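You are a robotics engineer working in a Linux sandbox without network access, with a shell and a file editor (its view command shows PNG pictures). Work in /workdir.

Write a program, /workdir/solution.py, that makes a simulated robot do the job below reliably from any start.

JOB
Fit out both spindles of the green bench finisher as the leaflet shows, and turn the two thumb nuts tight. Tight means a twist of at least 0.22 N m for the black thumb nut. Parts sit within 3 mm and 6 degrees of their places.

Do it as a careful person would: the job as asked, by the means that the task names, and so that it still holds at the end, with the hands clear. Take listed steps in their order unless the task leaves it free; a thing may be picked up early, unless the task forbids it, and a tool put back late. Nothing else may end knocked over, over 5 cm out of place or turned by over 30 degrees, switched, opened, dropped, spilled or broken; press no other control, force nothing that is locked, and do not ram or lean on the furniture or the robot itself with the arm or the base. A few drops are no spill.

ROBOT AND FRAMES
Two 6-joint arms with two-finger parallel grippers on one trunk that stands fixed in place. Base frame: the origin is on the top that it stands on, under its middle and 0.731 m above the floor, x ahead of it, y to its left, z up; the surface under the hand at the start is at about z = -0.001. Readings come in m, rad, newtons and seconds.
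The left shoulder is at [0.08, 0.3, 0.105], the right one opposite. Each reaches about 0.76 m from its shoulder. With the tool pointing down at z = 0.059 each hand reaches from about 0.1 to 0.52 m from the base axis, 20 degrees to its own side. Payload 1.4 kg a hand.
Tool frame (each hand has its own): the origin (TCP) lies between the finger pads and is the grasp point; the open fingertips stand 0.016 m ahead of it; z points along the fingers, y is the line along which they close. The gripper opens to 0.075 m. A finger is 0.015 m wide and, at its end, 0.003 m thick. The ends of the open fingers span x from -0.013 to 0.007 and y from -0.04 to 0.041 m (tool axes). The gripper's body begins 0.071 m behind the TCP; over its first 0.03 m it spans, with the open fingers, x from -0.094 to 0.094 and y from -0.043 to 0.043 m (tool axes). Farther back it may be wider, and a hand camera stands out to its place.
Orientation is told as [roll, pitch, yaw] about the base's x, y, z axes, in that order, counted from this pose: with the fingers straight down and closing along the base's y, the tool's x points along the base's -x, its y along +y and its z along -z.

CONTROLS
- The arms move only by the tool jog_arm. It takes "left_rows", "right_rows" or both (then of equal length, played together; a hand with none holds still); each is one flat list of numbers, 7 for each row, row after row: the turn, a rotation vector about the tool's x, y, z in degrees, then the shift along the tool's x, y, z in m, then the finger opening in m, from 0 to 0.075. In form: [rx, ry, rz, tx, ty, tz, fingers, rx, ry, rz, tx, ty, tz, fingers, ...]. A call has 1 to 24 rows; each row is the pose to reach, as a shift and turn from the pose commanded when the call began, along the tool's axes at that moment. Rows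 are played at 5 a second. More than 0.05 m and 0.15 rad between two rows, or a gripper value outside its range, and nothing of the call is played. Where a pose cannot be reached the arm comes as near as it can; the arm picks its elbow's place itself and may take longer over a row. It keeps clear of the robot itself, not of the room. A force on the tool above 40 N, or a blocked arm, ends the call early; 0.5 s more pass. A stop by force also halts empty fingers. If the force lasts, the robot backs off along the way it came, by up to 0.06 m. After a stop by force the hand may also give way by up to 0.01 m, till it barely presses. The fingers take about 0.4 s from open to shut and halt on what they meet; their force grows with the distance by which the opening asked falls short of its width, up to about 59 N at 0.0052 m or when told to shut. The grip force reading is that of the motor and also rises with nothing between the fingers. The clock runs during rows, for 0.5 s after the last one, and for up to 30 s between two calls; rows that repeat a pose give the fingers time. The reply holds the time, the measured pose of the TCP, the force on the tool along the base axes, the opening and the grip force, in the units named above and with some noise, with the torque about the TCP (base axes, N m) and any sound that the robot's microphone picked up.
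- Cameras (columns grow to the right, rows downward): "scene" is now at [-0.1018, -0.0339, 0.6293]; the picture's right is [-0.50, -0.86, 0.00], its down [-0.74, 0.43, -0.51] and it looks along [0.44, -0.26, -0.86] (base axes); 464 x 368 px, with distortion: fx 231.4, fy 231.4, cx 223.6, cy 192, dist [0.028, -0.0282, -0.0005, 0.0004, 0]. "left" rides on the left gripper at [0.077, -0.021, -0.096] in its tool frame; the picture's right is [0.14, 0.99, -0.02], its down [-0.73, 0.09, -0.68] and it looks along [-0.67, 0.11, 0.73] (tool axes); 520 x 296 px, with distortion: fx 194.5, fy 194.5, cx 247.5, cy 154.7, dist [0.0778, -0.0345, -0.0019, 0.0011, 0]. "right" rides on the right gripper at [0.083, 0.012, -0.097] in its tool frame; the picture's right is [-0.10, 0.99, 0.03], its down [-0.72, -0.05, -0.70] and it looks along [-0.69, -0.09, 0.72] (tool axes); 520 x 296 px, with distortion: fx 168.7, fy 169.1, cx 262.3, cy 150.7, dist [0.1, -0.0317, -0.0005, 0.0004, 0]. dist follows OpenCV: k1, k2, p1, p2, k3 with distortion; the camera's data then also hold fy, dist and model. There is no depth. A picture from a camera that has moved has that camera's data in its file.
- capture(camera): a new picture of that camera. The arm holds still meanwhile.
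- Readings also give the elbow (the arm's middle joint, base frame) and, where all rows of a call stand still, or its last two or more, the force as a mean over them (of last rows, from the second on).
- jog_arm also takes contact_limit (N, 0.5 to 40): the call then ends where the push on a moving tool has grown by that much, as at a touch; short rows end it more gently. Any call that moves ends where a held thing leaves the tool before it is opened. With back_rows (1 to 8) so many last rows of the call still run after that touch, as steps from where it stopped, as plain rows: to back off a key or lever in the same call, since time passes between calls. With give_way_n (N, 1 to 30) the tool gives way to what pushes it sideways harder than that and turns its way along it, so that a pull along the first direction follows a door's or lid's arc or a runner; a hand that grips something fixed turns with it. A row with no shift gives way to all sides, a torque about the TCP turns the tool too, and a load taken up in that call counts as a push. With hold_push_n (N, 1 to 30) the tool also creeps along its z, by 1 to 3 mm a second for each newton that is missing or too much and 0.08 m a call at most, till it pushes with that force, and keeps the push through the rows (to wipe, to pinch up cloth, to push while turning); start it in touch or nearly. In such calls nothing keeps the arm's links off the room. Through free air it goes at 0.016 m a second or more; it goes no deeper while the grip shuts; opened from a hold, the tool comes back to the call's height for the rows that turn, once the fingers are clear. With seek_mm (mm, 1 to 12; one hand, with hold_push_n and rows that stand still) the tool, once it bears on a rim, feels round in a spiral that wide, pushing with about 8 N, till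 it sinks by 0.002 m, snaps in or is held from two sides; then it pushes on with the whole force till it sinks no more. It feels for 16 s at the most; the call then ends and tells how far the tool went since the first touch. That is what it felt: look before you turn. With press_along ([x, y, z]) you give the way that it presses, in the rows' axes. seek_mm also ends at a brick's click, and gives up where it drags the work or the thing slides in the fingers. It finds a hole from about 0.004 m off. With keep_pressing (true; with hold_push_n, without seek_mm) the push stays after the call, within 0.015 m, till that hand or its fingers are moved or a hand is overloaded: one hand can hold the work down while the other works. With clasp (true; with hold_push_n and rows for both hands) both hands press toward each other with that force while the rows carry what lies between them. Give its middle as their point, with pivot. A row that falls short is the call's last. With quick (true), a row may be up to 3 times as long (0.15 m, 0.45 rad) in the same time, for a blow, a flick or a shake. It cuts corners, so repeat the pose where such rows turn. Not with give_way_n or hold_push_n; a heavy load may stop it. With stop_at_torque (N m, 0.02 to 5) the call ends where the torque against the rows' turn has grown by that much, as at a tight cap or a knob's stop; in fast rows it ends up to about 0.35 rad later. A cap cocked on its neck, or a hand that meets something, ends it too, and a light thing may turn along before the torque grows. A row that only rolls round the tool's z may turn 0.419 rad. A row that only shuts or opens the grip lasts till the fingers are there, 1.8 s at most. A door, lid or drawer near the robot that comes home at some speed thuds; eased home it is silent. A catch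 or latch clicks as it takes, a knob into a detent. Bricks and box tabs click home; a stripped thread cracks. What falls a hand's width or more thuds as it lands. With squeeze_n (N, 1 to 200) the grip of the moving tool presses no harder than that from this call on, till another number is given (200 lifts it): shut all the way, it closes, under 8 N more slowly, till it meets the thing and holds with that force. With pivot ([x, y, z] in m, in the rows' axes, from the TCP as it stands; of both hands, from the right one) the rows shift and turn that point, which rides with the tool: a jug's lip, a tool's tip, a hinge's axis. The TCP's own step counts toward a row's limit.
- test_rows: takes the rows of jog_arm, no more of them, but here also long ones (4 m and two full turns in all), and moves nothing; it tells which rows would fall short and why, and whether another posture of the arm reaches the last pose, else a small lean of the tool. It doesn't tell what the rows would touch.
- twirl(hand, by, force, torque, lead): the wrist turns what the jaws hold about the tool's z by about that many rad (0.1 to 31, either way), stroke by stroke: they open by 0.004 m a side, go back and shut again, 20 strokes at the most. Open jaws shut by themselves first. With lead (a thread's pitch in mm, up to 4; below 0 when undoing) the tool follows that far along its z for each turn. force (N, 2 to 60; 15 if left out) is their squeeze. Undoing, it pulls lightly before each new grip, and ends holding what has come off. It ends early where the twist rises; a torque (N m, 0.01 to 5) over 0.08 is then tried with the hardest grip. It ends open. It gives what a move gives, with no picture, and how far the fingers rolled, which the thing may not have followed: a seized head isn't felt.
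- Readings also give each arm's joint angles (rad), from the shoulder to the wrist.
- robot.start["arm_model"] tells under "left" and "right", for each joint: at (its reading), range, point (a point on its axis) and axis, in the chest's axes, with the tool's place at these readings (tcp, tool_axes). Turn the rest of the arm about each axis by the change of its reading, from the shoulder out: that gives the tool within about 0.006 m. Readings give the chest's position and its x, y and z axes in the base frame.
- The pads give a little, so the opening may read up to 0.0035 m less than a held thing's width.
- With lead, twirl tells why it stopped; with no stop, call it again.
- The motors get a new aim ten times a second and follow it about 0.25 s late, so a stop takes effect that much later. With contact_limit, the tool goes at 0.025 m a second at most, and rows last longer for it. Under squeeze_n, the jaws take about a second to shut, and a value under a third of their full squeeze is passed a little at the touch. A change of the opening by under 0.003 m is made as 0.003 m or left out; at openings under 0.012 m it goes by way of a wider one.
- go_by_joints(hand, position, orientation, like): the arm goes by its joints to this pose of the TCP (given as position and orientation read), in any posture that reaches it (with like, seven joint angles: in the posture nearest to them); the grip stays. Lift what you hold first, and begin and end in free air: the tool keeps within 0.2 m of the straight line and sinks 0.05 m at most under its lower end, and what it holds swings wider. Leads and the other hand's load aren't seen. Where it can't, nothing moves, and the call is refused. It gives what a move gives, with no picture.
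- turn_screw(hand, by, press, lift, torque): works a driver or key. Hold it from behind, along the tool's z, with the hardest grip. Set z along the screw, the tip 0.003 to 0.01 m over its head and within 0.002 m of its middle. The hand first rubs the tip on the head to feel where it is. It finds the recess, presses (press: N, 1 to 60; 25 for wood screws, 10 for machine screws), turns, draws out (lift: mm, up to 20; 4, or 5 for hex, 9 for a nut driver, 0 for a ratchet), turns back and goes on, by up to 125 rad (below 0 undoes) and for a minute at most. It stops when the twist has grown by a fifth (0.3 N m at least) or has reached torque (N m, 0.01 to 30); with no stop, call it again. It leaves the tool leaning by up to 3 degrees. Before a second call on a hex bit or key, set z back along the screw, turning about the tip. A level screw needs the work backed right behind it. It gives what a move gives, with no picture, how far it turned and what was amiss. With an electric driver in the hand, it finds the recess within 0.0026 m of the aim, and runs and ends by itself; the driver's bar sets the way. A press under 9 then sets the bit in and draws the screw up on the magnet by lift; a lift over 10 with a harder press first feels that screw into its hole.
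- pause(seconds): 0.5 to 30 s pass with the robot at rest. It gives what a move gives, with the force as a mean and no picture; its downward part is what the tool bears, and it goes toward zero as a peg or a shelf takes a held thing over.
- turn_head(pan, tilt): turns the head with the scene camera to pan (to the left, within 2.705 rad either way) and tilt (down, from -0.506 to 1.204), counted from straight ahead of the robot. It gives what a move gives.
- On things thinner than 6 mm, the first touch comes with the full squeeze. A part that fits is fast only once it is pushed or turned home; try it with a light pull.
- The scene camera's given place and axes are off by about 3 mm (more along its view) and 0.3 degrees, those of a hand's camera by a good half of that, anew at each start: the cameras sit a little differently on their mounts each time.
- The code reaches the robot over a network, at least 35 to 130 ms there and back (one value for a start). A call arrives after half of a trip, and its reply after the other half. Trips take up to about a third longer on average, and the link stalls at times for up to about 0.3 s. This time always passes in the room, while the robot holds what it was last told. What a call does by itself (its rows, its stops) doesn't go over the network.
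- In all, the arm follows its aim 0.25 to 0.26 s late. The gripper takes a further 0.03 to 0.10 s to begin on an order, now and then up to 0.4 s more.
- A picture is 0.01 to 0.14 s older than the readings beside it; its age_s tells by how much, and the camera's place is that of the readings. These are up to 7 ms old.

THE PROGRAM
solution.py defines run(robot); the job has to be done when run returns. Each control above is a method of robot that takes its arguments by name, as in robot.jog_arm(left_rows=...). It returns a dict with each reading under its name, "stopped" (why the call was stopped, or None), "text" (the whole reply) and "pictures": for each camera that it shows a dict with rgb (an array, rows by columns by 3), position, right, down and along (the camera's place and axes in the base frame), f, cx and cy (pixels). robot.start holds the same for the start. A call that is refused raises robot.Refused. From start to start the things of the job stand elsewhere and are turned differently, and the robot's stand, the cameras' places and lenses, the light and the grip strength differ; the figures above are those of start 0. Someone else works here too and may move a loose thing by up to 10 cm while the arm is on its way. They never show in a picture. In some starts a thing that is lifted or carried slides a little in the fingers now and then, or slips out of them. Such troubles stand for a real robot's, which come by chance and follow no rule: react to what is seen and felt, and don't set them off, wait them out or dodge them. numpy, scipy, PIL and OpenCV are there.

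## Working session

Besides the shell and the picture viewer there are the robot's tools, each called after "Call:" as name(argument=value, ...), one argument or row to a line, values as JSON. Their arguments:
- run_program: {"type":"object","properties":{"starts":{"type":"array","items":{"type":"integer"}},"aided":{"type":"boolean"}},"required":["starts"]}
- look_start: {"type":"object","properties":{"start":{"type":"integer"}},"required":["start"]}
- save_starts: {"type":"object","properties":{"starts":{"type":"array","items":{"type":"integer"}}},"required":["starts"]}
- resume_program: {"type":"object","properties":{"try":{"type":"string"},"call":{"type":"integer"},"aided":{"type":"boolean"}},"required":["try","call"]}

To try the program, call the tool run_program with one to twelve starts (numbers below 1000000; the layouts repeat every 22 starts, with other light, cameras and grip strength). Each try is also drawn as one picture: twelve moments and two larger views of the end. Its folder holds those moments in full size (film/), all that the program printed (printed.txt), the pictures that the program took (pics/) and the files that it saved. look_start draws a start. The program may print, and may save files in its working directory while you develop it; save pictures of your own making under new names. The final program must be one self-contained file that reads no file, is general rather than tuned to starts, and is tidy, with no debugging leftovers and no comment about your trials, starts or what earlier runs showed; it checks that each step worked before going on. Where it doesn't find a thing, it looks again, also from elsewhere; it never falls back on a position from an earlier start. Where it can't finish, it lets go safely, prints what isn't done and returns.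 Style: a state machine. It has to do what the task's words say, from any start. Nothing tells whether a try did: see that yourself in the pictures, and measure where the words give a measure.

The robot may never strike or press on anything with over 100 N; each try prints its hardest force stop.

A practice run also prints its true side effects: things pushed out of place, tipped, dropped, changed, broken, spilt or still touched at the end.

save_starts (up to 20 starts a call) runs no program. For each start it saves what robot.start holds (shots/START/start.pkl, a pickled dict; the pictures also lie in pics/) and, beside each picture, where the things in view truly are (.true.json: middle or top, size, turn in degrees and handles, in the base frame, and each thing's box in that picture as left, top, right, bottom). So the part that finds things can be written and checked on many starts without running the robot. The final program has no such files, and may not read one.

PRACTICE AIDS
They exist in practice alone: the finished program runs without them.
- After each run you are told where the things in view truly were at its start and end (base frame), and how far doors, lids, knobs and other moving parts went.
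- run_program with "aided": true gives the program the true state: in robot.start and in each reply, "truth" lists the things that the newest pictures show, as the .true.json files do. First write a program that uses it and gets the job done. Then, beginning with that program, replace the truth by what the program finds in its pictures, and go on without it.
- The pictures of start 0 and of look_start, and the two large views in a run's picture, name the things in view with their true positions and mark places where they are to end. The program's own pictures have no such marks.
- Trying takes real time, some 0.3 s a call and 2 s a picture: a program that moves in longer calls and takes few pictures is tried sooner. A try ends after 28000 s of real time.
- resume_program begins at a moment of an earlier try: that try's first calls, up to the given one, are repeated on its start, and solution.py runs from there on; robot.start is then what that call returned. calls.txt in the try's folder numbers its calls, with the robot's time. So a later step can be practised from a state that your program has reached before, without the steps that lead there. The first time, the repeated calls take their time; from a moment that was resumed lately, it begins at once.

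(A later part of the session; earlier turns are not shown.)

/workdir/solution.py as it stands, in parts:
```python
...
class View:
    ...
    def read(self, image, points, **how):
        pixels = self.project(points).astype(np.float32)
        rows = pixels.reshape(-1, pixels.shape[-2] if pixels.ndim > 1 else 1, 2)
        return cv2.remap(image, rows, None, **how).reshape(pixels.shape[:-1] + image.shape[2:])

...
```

Call:
run_program(
  starts=[7002,7003,7004,7006,7007,7008,7009,7010,7011,8003,8004],
)

```text
start 7002: the program ran to its end; ended at 1670 s after 890 calls; force stops 0; side effects: none; picture: runs/054_start7002/film.png
truly, at the start (base frame, m): steel flange middle [0.481, -0.026, 0.0], turned -97.0 degrees; red sanding drum middle [0.292, -0.13, 0.011], turned -115.0 degrees; blue spacer middle [0.514, 0.081, 0.003], turned -174.0 degrees; yellow sanding drum middle [0.363, -0.079, 0.009], turned 176.0 degrees; blue spacer middle [0.121, -0.012, 0.003], turned 8.0 degrees; brass burnishing disc middle [0.146, -0.316, 0.003], turned -19.0 degrees; steel flange middle [0.469, -0.112, 0.0], turned -50.0 degrees; steel flange middle [0.41, -0.04, 0.0], turned -102.0 degrees; black round brush middle [0.242, -0.224, 0.013], turned 61.0 degrees; white felt mop middle [0.127, -0.158, 0.005], turned 64.0 degrees; blue spacer middle [0.447, -0.45, 0.003], turned 131.0 degrees; brown round brush middle [0.087, -0.439, 0.013], turned -86.0 degrees; steel flange middle [0.47, -0.232, 0.0], turned 54.0 degrees; black thumb nut middle [0.329, 0.016, 0.004], turned -42.0 degrees; black thumb nut middle [0.174, -0.534, 0.004], turned -3.0 degrees; pink buckle strap middle [0.473, 0.265, 0.026], turned 0.0 degrees
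truly, at the end (base frame, m): steel flange middle [0.392, -0.175, 0.057], turned -87.0 degrees; red sanding drum middle [0.392, -0.174, 0.077], turned -136.0 degrees; blue spacer middle [0.392, -0.174, 0.141], turned 102.0 degrees; yellow sanding drum middle [0.392, -0.175, 0.121], turned -141.0 degrees; blue spacer middle [0.392, -0.175, 0.1], turned 115.0 degrees; brass burnishing disc middle [0.391, -0.174, 0.156], turned -5.0 degrees; steel flange middle [0.391, -0.175, 0.169], turned 118.0 degrees; steel flange middle [0.391, -0.314, 0.057], turned 37.0 degrees; black round brush middle [0.391, -0.314, 0.079], turned 34.0 degrees; white felt mop middle [0.391, -0.314, 0.106], turned -66.0 degrees; brown round brush middle [0.391, -0.314, 0.148], turned 173.0 degrees; steel flange middle [0.391, -0.314, 0.17], turned 133.0 degrees; black thumb nut middle [0.392, -0.174, 0.183], turned -34.0 degrees; black thumb nut middle [0.391, -0.314, 0.183], turned -112.0 degrees; right black outsole middle [0.335, 0.369, 0.013], turned 18.0 degrees; right cork midsole middle [0.278, 0.259, 0.002], turned -5.0 degrees
Both spindles are fitted out and both thumb nuts are tight.

start 7003: the program ran to its end; ended at 1509 s after 784 calls; force stops 0; side effects: none; picture: runs/054_start7003/film.png
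truly, at the start (base frame, m): steel flange middle [0.499, -0.017, -0.002], turned -78.0 degrees; red sanding drum middle [0.208, -0.323, 0.008], turned 136.0 degrees; blue spacer middle [0.332, 0.067, 0.0], turned -54.0 degrees; yellow sanding drum middle [0.439, 0.074, 0.006], turned -14.0 degrees; blue spacer middle [0.103, -0.1, 0.0], turned 2.0 degrees; brass burnishing disc middle [0.487, -0.164, 0.001], turned 152.0 degrees; steel flange middle [0.147, -0.534, -0.002], turned -130.0 degrees; steel flange middle [0.251, 0.077, -0.002], turned 52.0 degrees; black round brush middle [0.358, -0.032, 0.01], turned -127.0 degrees; white felt mop middle [0.307, -0.158, 0.003], turned 162.0 degrees; blue spacer middle [0.409, -0.424, 0.0], turned -43.0 degrees; brown round brush middle [0.288, -0.387, 0.01], turned 67.0 degrees; steel flange middle [0.461, -0.419, -0.002], turned 48.0 degrees; black thumb nut middle [0.272, -0.107, 0.002], turned -173.0 degrees; black thumb nut middle [0.462, -0.258, 0.002], turned -165.0 degrees; pink buckle strap middle [0.462, 0.272, 0.025], turned 1.0 degrees
truly, at the end (base frame, m): steel flange middle [0.386, -0.172, 0.159], turned -85.0 degrees; red sanding drum middle [0.387, -0.173, 0.071], turned -149.0 degrees; yellow sanding drum middle [0.386, -0.172, 0.113], turned -156.0 degrees; blue spacer middle [0.387, -0.173, 0.093], turned 99.0 degrees; brass burnishing disc middle [0.386, -0.173, 0.147], turned -166.0 degrees; black round brush middle [0.388, -0.306, 0.073], turned -168.0 degrees; white felt mop middle [0.388, -0.306, 0.099], turned 152.0 degrees; blue spacer middle [0.387, -0.173, 0.133], turned -103.0 degrees; brown round brush middle [0.388, -0.305, 0.139], turned 85.0 degrees; steel flange middle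 [0.388, -0.307, 0.16], turned 62.0 degrees; black thumb nut middle [0.387, -0.173, 0.172], turned -40.0 degrees; black thumb nut middle [0.388, -0.306, 0.173], turned -125.0 degrees; right black outsole middle [0.288, 0.382, 0.011], turned 6.0 degrees; right cork midsole middle [0.302, 0.262, 0.0], turned 1.0 degrees; pink heel cup middle [0.456, 0.357, 0.02], turned 1.0 degrees; pink buckle strap middle [0.462, 0.272, 0.025], turned 1.0 degrees
Trouble in pick: the right arm was stopped in row 7 (right hand): the held thing left the tool; the commanded pose is now the measured one
Both spindles are fitted out and both thumb nuts are tight.

start 7004: the program ran to its end; ended at 1642 s after 822 calls; force stops 0; side effects: none; picture: runs/054_start7004/film.png
truly, at the start (base frame, m): steel flange middle [0.302, 0.059, 0.004], turned -124.0 degrees; red sanding drum middle [0.164, -0.286, 0.014], turned 82.0 degrees; yellow sanding drum middle [0.338, 0.142, 0.012], turned -8.0 degrees; blue spacer middle [0.256, 0.051, 0.006], turned 125.0 degrees; brass burnishing disc middle [0.462, 0.035, 0.007], turned -27.0 degrees; steel flange middle [0.564, 0.15, 0.004], turned 141.0 degrees; steel flange middle [0.274, -0.141, 0.004], turned 152.0 degrees; black round brush middle [0.146, -0.123, 0.016], turned -167.0 degrees; white felt mop middle [0.123, 0.159, 0.009], turned -40.0 degrees; brown round brush middle [0.389, -0.348, 0.016], turned 59.0 degrees; steel flange middle [0.247, 0.153, 0.004], turned -70.0 degrees; black thumb nut middle [0.453, -0.072, 0.008], turned -71.0 degrees; black thumb nut middle [0.473, -0.436, 0.008], turned -167.0 degrees; pink flower strap middle [0.475, 0.289, 0.023], turned -2.0 degrees; pink buckle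 strap middle [0.478, 0.376, 0.029], turned -2.0 degrees; right cream footbed middle [0.326, 0.228, 0.004], turned -5.0 degrees
truly, at the end (base frame, m): steel flange middle [0.379, -0.198, 0.058], turned -166.0 degrees; red sanding drum middle [0.383, -0.064, 0.078], turned -79.0 degrees; blue spacer middle [0.383, -0.064, 0.14], turned -161.0 degrees; yellow sanding drum middle [0.383, -0.064, 0.12], turned -151.0 degrees; blue spacer middle [0.383, -0.063, 0.1], turned 95.0 degrees; brass burnishing disc middle [0.383, -0.064, 0.154], turned -29.0 degrees; steel flange middle [0.379, -0.198, 0.167], turned 117.0 degrees; steel flange middle [0.383, -0.064, 0.058], turned -152.0 degrees; black round brush middle [0.378, -0.198, 0.08], turned 47.0 degrees; white felt mop middle [0.379, -0.198, 0.106], turned -115.0 degrees; blue spacer middle [0.378, -0.198, 0.122], turned -44.0 degrees; brown round brush middle [0.378, -0.198, 0.146], turned -67.0 degrees; steel flange middle [0.383, -0.063, 0.166], turned 137.0 degrees; black thumb nut middle [0.383, -0.064, 0.18], turned -124.0 degrees; black thumb nut middle [0.379, -0.198, 0.18], turned -170.0 degrees; right cork midsole middle [0.318, 0.374, 0.005], turned -2.0 degrees
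Both spindles are fitted out and both thumb nuts are tight.

start 7006: the program ran to its end; ended at 1626 s after 872 calls; force stops 0; side effects: none; picture: runs/054_start7006/film.png
truly, at the start (base frame, m): red sanding drum middle [0.451, 0.004, 0.01], turned 140.0 degrees; blue spacer middle [0.212, -0.513, 0.002], turned -62.0 degrees; yellow sanding drum middle [0.484, -0.471, 0.008], turned 152.0 degrees; blue spacer middle [0.068, -0.155, 0.002], turned 113.0 degrees; brass burnishing disc middle [0.147, -0.359, 0.002], turned -21.0 degrees; steel flange middle [0.294, -0.187, -0.001], turned 31.0 degrees; steel flange middle [0.255, -0.142, -0.001], turned -15.0 degrees; black round brush middle [0.295, -0.367, 0.012], turned 106.0 degrees; white felt mop middle [0.305, -0.26, 0.004], turned 73.0 degrees; blue spacer middle [0.247, 0.028, 0.002], turned -132.0 degrees; brown round brush middle [0.362, -0.491, 0.012], turned -52.0 degrees; black thumb nut middle [0.634, -0.549, 0.003], turned 108.0 degrees; black thumb nut middle [0.432, -0.11, 0.003], turned 45.0 degrees; pink heel cup middle [0.432, 0.323, 0.019], turned 5.0 degrees; pink buckle strap middle [0.444, 0.243, 0.024], turned 5.0 degrees; right cork midsole middle [0.31, 0.232, 0.0], turned -2.0 degrees
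truly, at the end (base frame, m): red sanding drum middle [0.401, -0.202, 0.076], turned 9.0 degrees; blue spacer middle [0.402, -0.202, 0.098], turned -1.0 degrees; yellow sanding drum middle [0.401, -0.203, 0.119], turned 178.0 degrees; blue spacer middle [0.402, -0.203, 0.14], turned -164.0 degrees; brass burnishing disc middle [0.401, -0.202, 0.155], turned -73.0 degrees; steel flange middle [0.401, -0.203, 0.168], turned 124.0 degrees; black round brush middle [0.413, -0.342, 0.078], turned 119.0 degrees; white felt mop middle [0.414, -0.341, 0.105], turned 61.0 degrees; blue spacer middle [0.414, -0.341, 0.122], turned 159.0 degrees; brown round brush middle [0.413, -0.341, 0.146], turned -30.0 degrees; steel flange middle [0.413, -0.341, 0.169], turned -96.0 degrees; black thumb nut middle [0.414, -0.342, 0.182], turned 19.0 degrees; black thumb nut middle [0.402, -0.203, 0.181], turned 93.0 degrees; right black outsole middle [0.283, 0.332, 0.013], turned 23.0 degrees; right cork midsole middle [0.31, 0.232, 0.0], turned -2.0 degrees; pink heel cup middle [0.432, 0.323, 0.019], turned 5.0 degrees
Both spindles are fitted out and both thumb nuts are tight.

start 7007: the program ran to its end; ended at 1632 s after 877 calls; force stops 0; side effects: none; picture: runs/054_start7007/film.png
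truly, at the start (base frame, m): steel flange middle [0.351, -0.124, -0.005], turned -136.0 degrees; red sanding drum middle [0.477, -0.285, 0.006], turned 145.0 degrees; blue spacer middle [0.584, -0.031, -0.002], turned 143.0 degrees; yellow sanding drum middle [0.159, -0.05, 0.004], turned 70.0 degrees; blue spacer middle [0.115, -0.497, -0.002], turned 122.0 degrees; brass burnishing disc middle [0.176, -0.323, -0.002], turned 161.0 degrees; steel flange middle [0.509, 0.008, -0.005], turned -1.0 degrees; black round brush middle [0.237, -0.261, 0.008], turned 21.0 degrees; white felt mop middle [0.465, -0.09, 0.0], turned 49.0 degrees; blue spacer middle [0.315, -0.033, -0.002], turned 87.0 degrees; brown round brush middle [0.368, -0.514, 0.008], turned 151.0 degrees; steel flange middle [0.476, -0.388, -0.005], turned -154.0 degrees; black thumb nut middle [0.372, -0.053, -0.001], turned -2.0 degrees; black thumb nut middle [0.45, -0.562, -0.001], turned 45.0 degrees; pink heel cup middle [0.439, 0.315, 0.015], turned 3.0 degrees; pink buckle strap middle [0.448, 0.235, 0.02], turned 3.0 degrees
truly, at the end (base frame, m): steel flange middle [0.387, -0.207, 0.164], turned 25.0 degrees; red sanding drum middle [0.387, -0.208, 0.072], turned 159.0 degrees; blue spacer middle [0.387, -0.207, 0.136], turned 169.0 degrees; yellow sanding drum middle [0.387, -0.207, 0.116], turned 113.0 degrees; brass burnishing disc middle [0.387, -0.208, 0.151], turned -13.0 degrees; steel flange middle [0.394, -0.347, 0.165], turned -43.0 degrees; black round brush middle [0.394, -0.348, 0.074], turned -1.0 degrees; white felt mop middle [0.394, -0.348, 0.101], turned 155.0 degrees; blue spacer middle [0.387, -0.208, 0.095], turned 60.0 degrees; brown round brush middle [0.394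, -0.348, 0.143], turned -178.0 degrees; black thumb nut middle [0.394, -0.347, 0.179], turned 23.0 degrees; black thumb nut middle [0.388, -0.208, 0.178], turned -164.0 degrees; right black outsole middle [0.284, 0.319, 0.009], turned 3.0 degrees; right cork midsole middle [0.272, 0.225, -0.003], turned -3.0 degrees; pink heel cup middle [0.439, 0.315, 0.015], turned 3.0 degrees; pink buckle strap middle [0.448, 0.235, 0.02], turned 3.0 degrees
Both spindles are fitted out and both thumb nuts are tight.

start 7008: the program ran to its end; ended at 1561 s after 802 calls; force stops 0; side effects: none; picture: runs/054_start7008/film.png
truly, at the start (base frame, m): steel flange middle [0.557, 0.162, -0.002], turned 156.0 degrees; red sanding drum middle [0.196, -0.332, 0.01], turned -97.0 degrees; blue spacer middle [0.451, -0.198, 0.001], turned 143.0 degrees; yellow sanding drum middle [0.217, -0.063, 0.008], turned 85.0 degrees; blue spacer middle [0.231, 0.069, 0.001], turned -157.0 degrees; brass burnishing disc middle [0.431, 0.165, 0.002], turned -34.0 degrees; steel flange middle [0.587, 0.086, -0.002], turned 129.0 degrees; steel flange middle [0.414, -0.341, -0.002], turned -101.0 degrees; black round brush middle [0.491, -0.482, 0.012], turned 169.0 degrees; white felt mop middle [0.393, 0.012, 0.004], turned -161.0 degrees; blue spacer middle [0.265, -0.337, 0.001], turned 58.0 degrees; brown round brush middle [0.254, -0.194, 0.012], turned -133.0 degrees; steel flange middle [0.096, -0.137, -0.002], turned -78.0 degrees; black thumb nut middle [0.297, 0.174, 0.003], turned -57.0 degrees; black thumb nut middle [0.28, -0.448, 0.003], turned -1.0 degrees; right cork midsole middle [0.339, 0.334, 0.0], turned -6.0 degrees
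truly, at the end (base frame, m): steel flange middle [0.376, -0.101, 0.177], turned -94.0 degrees; red sanding drum middle [0.375, -0.101, 0.08], turned 100.0 degrees; blue spacer middle [0.375, -0.101, 0.148], turned -167.0 degrees; yellow sanding drum middle [0.375, -0.101, 0.126], turned 58.0 degrees; blue spacer middle [0.36, -0.248, 0.128], turned 152.0 degrees; brass burnishing disc middle [0.375, -0.101, 0.164], turned -120.0 degrees; steel flange middle [0.36, -0.247, 0.178], turned 92.0 degrees; black round brush middle [0.36, -0.247, 0.082], turned -136.0 degrees; white felt mop middle [0.36, -0.248, 0.11], turned -157.0 degrees; blue spacer middle [0.375, -0.101, 0.104], turned 112.0 degrees; brown round brush middle [0.36, -0.248, 0.154], turned -143.0 degrees; steel flange middle [0.376, -0.101, 0.058], turned 10.0 degrees; black thumb nut middle [0.361, -0.248, 0.192], turned -163.0 degrees; black thumb nut middle [0.375, -0.101, 0.191], turned -174.0 degrees; right cork midsole middle [0.339, 0.334, 0.0], turned -6.0 degrees; right black outsole middle [0.349, 0.431, 0.011], turned -6.0 degrees
Both spindles are fitted out and both thumb nuts are tight.

start 7009: the program ran to its end; ended at 1626 s after 926 calls; force stops 0; side effects: none; picture: runs/054_start7009/film.png
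truly, at the start (base frame, m): steel flange middle [0.231, -0.089, -0.003], turned -75.0 degrees; red sanding drum middle [0.277, -0.244, 0.009], turned 131.0 degrees; yellow sanding drum middle [0.127, -0.004, 0.007], turned 142.0 degrees; blue spacer middle [0.25, -0.035, 0.0], turned -59.0 degrees; brass burnishing disc middle [0.375, -0.034, 0.0], turned 179.0 degrees; steel flange middle [0.246, -0.461, -0.003], turned -171.0 degrees; steel flange middle [0.24, -0.172, -0.003], turned -138.0 degrees; black round brush middle [0.16, -0.389, 0.011], turned 180.0 degrees; white felt mop middle [0.131, -0.073, 0.002], turned 71.0 degrees; blue spacer middle [0.429, -0.084, 0.0], turned 21.0 degrees; brown round brush middle [0.344, -0.559, 0.011], turned -101.0 degrees; steel flange middle [0.173, -0.599, -0.003], turned 23.0 degrees; black thumb nut middle [0.286, -0.377, 0.001], turned -143.0 degrees; black thumb nut middle [0.429, -0.525, 0.001], turned -51.0 degrees; pink heel cup middle [0.462, 0.292, 0.019], turned 0.0 degrees; pink buckle strap middle [0.468, 0.205, 0.024], turned 0.0 degrees
truly, at the end (base frame, m): red sanding drum middle [0.387, -0.229, 0.08], turned 138.0 degrees; blue spacer middle [0.387, -0.229, 0.105], turned 72.0 degrees; yellow sanding drum middle [0.387, -0.23, 0.127], turned 79.0 degrees; blue spacer middle [0.388, -0.382, 0.13], turned -170.0 degrees; brass burnishing disc middle [0.387, -0.23, 0.166], turned 150.0 degrees; steel flange middle [0.387, -0.23, 0.18], turned -155.0 degrees; black round brush middle [0.388, -0.381, 0.082], turned -10.0 degrees; white felt mop middle [0.388, -0.382, 0.112], turned 0.0 degrees; blue spacer middle [0.388, -0.23, 0.15], turned 0.0 degrees; brown round brush middle [0.387, -0.381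, 0.157], turned -70.0 degrees; steel flange middle [0.387, -0.381, 0.181], turned -159.0 degrees; black thumb nut middle [0.387, -0.23, 0.195], turned 161.0 degrees; black thumb nut middle [0.387, -0.381, 0.196], turned -140.0 degrees; right black outsole middle [0.308, 0.295, 0.011], turned 0.0 degrees; right cork midsole middle [0.308, 0.197, -0.002], turned 0.0 degrees; pink heel cup middle [0.462, 0.292, 0.019], turned 0.0 degrees
Trouble in pick: the right arm was stopped in row 6 (right hand): the held thing left the tool; the commanded pose is now the measured one
Both spindles are fitted out and both thumb nuts are tight.

start 7010: the program ran to its end; ended at 1602 s after 844 calls; force stops 0; side effects: none; picture: runs/054_start7010/film.png
truly, at the start (base frame, m): steel flange middle [0.21, -0.23, -0.001], turned -122.0 degrees; red sanding drum middle [0.532, 0.022, 0.011], turned -143.0 degrees; blue spacer middle [0.396, -0.568, 0.002], turned -67.0 degrees; yellow sanding drum middle [0.151, -0.029, 0.009], turned 25.0 degrees; blue spacer middle [0.135, -0.235, 0.002], turned -111.0 degrees; brass burnishing disc middle [0.04, -0.439, 0.002], turned -38.0 degrees; steel flange middle [0.385, -0.076, -0.001], turned 61.0 degrees; steel flange middle [0.29, -0.47, -0.001], turned 18.0 degrees; black round brush middle [0.205, -0.418, 0.013], turned 157.0 degrees; white felt mop middle [0.278, -0.231, 0.005], turned 134.0 degrees; blue spacer middle [0.209, -0.098, 0.002], turned -129.0 degrees; brown round brush middle [0.387, -0.453, 0.013], turned -150.0 degrees; steel flange middle [0.31, -0.556, -0.001], turned -1.0 degrees; black thumb nut middle [0.33, -0.005, 0.004], turned 37.0 degrees; black thumb nut middle [0.582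, -0.519, 0.004], turned 99.0 degrees; pink buckle strap middle [0.437, 0.248, 0.023], turned 2.0 degrees
truly, at the end (base frame, m): steel flange middle [0.381, -0.339, 0.059], turned -7.0 degrees; red sanding drum middle [0.374, -0.19, 0.081], turned -46.0 degrees; blue spacer middle [0.374, -0.19, 0.15], turned 15.0 degrees; yellow sanding drum middle [0.374, -0.191, 0.127], turned -169.0 degrees; blue spacer middle [0.381, -0.339, 0.13], turned 120.0 degrees; brass burnishing disc middle [0.374, -0.19, 0.165], turned -125.0 degrees; steel flange middle [0.374, -0.19, 0.059], turned 82.0 degrees; steel flange middle [0.38, -0.338, 0.18], turned -54.0 degrees; black round brush middle [0.381, -0.339, 0.083], turned 159.0 degrees; white felt mop middle [0.381, -0.34, 0.112], turned -147.0 degrees; blue spacer middle [0.375, -0.191, 0.105], turned -168.0 degrees; brown round brush middle [0.38, -0.339, 0.156], turned -130.0 degrees; steel flange middle [0.374, -0.19, 0.179], turned 109.0 degrees; black thumb nut middle [0.374, -0.19, 0.193], turned 80.0 degrees; black thumb nut middle [0.38, -0.339, 0.194], turned -142.0 degrees; right black outsole middle [0.295, 0.347, 0.012], turned 2.0 degrees
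Both spindles are fitted out and both thumb nuts are tight.

start 7011: the program ran to its end; ended at 1631 s after 880 calls; force stops 0; side effects: none; picture: runs/054_start7011/film.png
truly, at the start (base frame, m): steel flange middle [0.469, -0.33, 0.001], turned 170.0 degrees; red sanding drum middle [0.116, -0.03, 0.012], turned 170.0 degrees; blue spacer middle [0.228, -0.132, 0.003], turned 46.0 degrees; yellow sanding drum middle [0.609, 0.191, 0.01], turned 111.0 degrees; brass burnishing disc middle [0.499, -0.273, 0.004], turned 58.0 degrees; steel flange middle [0.349, 0.015, 0.001], turned 118.0 degrees; steel flange middle [0.303, -0.113, 0.001], turned -115.0 degrees; black round brush middle [0.34, -0.371, 0.014], turned -110.0 degrees; white felt mop middle [0.269, 0.088, 0.006], turned 72.0 degrees; blue spacer middle [0.199, -0.027, 0.003], turned 5.0 degrees; brown round brush middle [0.281, -0.241, 0.014], turned -108.0 degrees; steel flange middle [0.445, 0.058, 0.001], turned -97.0 degrees; black thumb nut middle [0.144, -0.233, 0.005], turned -114.0 degrees; black thumb nut middle [0.501, -0.165, 0.005], turned -157.0 degrees; right cream footbed middle [0.344, 0.265, 0.001], turned -2.0 degrees; pink flower strap middle [0.504, 0.274, 0.021], turned -2.0 degrees
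truly, at the end (base frame, m): steel flange middle [0.405, -0.212, 0.17], turned 78.0 degrees; red sanding drum middle [0.41, -0.073, 0.077], turned -34.0 degrees; blue spacer middle [0.41, -0.072, 0.1], turned 21.0 degrees; yellow sanding drum middle [0.41, -0.073, 0.121], turned 60.0 degrees; blue spacer middle [0.405, -0.213, 0.123], turned 72.0 degrees; brass burnishing disc middle [0.41, -0.073, 0.157], turned -108.0 degrees; steel flange middle [0.41, -0.072, 0.169], turned 146.0 degrees; black round brush middle [0.405, -0.213, 0.079], turned -86.0 degrees; white felt mop middle [0.405, -0.212, 0.106], turned 28.0 degrees; blue spacer middle [0.411, -0.073, 0.142], turned 50.0 degrees; brown round brush middle [0.405, -0.212, 0.148], turned -120.0 degrees; steel flange middle [0.41, -0.073, 0.057], turned -94.0 degrees; black thumb nut middle [0.41, -0.073, 0.183], turned -167.0 degrees; black thumb nut middle [0.405, -0.212, 0.184], turned -98.0 degrees; right cork midsole middle [0.336, 0.363, 0.003], turned -2.0 degrees; right cream footbed middle [0.344, 0.265, 0.001], turned -2.0 degrees
Both spindles are fitted out and both thumb nuts are tight.

start 8003: the program ran to its end; ended at 1592 s after 821 calls; force stops 0; side effects: none; picture: runs/054_start8003/film.png
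truly, at the start (base frame, m): steel flange middle [0.139, -0.509, -0.002], turned 178.0 degrees; red sanding drum middle [0.274, -0.092, 0.009], turned 62.0 degrees; blue spacer middle [0.591, -0.053, 0.0], turned 148.0 degrees; yellow sanding drum middle [0.173, -0.087, 0.007], turned 180.0 degrees; blue spacer middle [0.467, -0.231, 0.0], turned 158.0 degrees; brass burnishing disc middle [0.184, -0.247, 0.001], turned -145.0 degrees; steel flange middle [0.423, -0.074, -0.002], turned -172.0 degrees; black round brush middle [0.281, -0.269, 0.011], turned -164.0 degrees; white felt mop middle [0.155, -0.625, 0.003], turned -76.0 degrees; blue spacer middle [0.176, -0.359, 0.0], turned -103.0 degrees; brown round brush middle [0.313, -0.562, 0.011], turned -129.0 degrees; steel flange middle [0.453, -0.621, -0.002], turned -28.0 degrees; black thumb nut middle [0.387, -0.147, 0.002], turned 30.0 degrees; black thumb nut middle [0.562, -0.632, 0.002], turned 60.0 degrees; pink heel cup middle [0.414, 0.249, 0.018], turned 5.0 degrees; pink buckle strap middle [0.427, 0.166, 0.024], turned 5.0 degrees
truly, at the end (base frame, m): red sanding drum middle [0.381, -0.276, 0.077], turned -140.0 degrees; blue spacer middle [0.382, -0.277, 0.144], turned -10.0 degrees; yellow sanding drum middle [0.382, -0.277, 0.122], turned -47.0 degrees; blue spacer middle [0.393, -0.421, 0.125], turned -35.0 degrees; brass burnishing disc middle [0.382, -0.277, 0.159], turned -104.0 degrees; steel flange middle [0.381, -0.277, 0.172], turned 39.0 degrees; steel flange middle [0.393, -0.421, 0.173], turned 72.0 degrees; black round brush middle [0.393, -0.42, 0.079], turned -178.0 degrees; white felt mop middle [0.393, -0.421, 0.107], turned -21.0 degrees; blue spacer middle [0.381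, -0.276, 0.1], turned 73.0 degrees; brown round brush middle [0.394, -0.421, 0.15], turned 150.0 degrees; black thumb nut middle [0.382, -0.277, 0.186], turned -174.0 degrees; black thumb nut middle [0.393, -0.421, 0.187], turned 135.0 degrees; right black outsole middle [0.251, 0.253, 0.011], turned -1.0 degrees; pink heel cup middle [0.414, 0.249, 0.018], turned 5.0 degrees; right cork midsole middle [0.287, 0.144, -0.001], turned 7.0 degrees
Trouble in pick: the right arm was stopped in row 7 (right hand): the held thing left the tool; the commanded pose is now the measured one
Both spindles are fitted out and both thumb nuts are tight.

start 8004: the program ran to its end; ended at 1574 s after 846 calls; force stops 0; side effects: none; picture: runs/054_start8004/film.png
truly, at the start (base frame, m): steel flange middle [0.477, -0.141, -0.003], turned 118.0 degrees; red sanding drum middle [0.273, -0.266, 0.008], turned 166.0 degrees; blue spacer middle [0.228, -0.199, -0.001], turned -173.0 degrees; yellow sanding drum middle [0.524, -0.056, 0.006], turned 64.0 degrees; blue spacer middle [0.561, -0.69, -0.001], turned 25.0 degrees; brass burnishing disc middle [0.174, -0.355, 0.0], turned 92.0 degrees; steel flange middle [0.313, -0.133, -0.003], turned -88.0 degrees; black round brush middle [0.339, -0.585, 0.01], turned -76.0 degrees; white felt mop middle [0.155, -0.604, 0.002], turned -12.0 degrees; blue spacer middle [0.141, -0.053, -0.001], turned 116.0 degrees; brown round brush middle [0.228, -0.468, 0.01], turned -16.0 degrees; steel flange middle [0.443, -0.638, -0.003], turned 20.0 degrees; black thumb nut middle [0.142, -0.236, 0.001], turned 61.0 degrees; black thumb nut middle [0.104, -0.469, 0.001], turned -44.0 degrees; right black outsole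 middle [0.353, 0.247, 0.01], turned -9.0 degrees; pink heel cup middle [0.498, 0.211, 0.018], turned -5.0 degrees
truly, at the end (base frame, m): steel flange middle [0.383, -0.307, 0.054], turned 100.0 degrees; red sanding drum middle [0.382, -0.307, 0.075], turned 170.0 degrees; blue spacer middle [0.382, -0.306, 0.098], turned 174.0 degrees; yellow sanding drum middle [0.382, -0.307, 0.12], turned -21.0 degrees; blue spacer middle [0.382, -0.307, 0.141], turned -53.0 degrees; brass burnishing disc middle [0.382, -0.306, 0.156], turned -79.0 degrees; steel flange middle [0.371, -0.449, 0.17], turned 85.0 degrees; black round brush middle [0.371, -0.449, 0.077], turned -54.0 degrees; white felt mop middle [0.371, -0.449, 0.105], turned 42.0 degrees; blue spacer middle [0.372, -0.449, 0.122], turned 7.0 degrees; brown round brush middle [0.371, -0.449, 0.147], turned 5.0 degrees; steel flange middle [0.383, -0.307, 0.169], turned -8.0 degrees; black thumb nut middle [0.371, -0.449, 0.184], turned 145.0 degrees; black thumb nut middle [0.383, -0.307, 0.183], turned -128.0 degrees; right black outsole middle [0.353, 0.247, 0.01], turned -9.0 degrees; right cork midsole middle [0.337, 0.129, -0.001], turned -5.0 degrees
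Trouble in pick: the flange is not in the fingers
Both spindles are fitted out and both thumb nuts are tight.
```

View /workdir/runs/054_start8004/film.png

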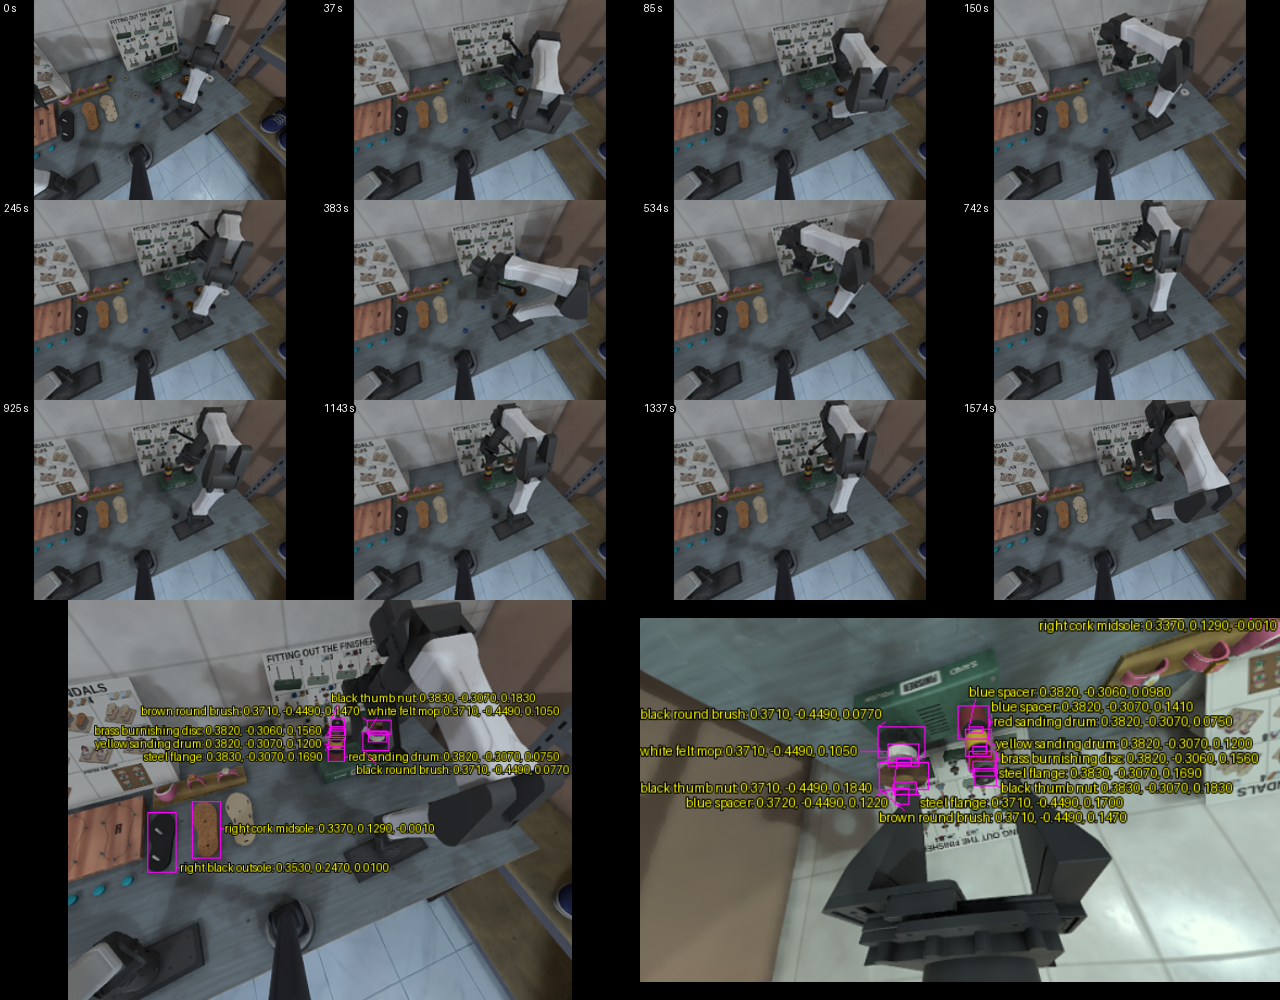

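```bash
cd /workdir; cmp solution.py runs/054_start8004/solution.py && echo same; grep -n -i -E "debug|open\(|pickle|truth|imwrite|\btrial\b|earlier run|start [0-9]" solution.py; grep -n "print(" solution.py; python - <<'EOF'
import ast,re
s=open('/workdir/solution.py').read(); t=ast.parse(s)
names={n.name for n in ast.walk(t) if isinstance(n,(ast.FunctionDef,ast.ClassDef))}|{x.id for n in t.body if isinstance(n,ast.Assign) for g in n.targets for x in ast.walk(g) if isinstance(x,ast.Name)}
print('unused:',[n for n in names if len(re.findall(r'\b%s\b'%n,s))<2])
EOF
```

```text
same
1994:        print("Both spindles are fitted out and both thumb nuts are tight.")
1997:        print(f"Trouble in {state.__name__}: {trouble}")
2028:        print(f"Stopped, as {reason}. Not done: {', '.join(undone) or 'drawing the hand back'}.")
unused: []
```

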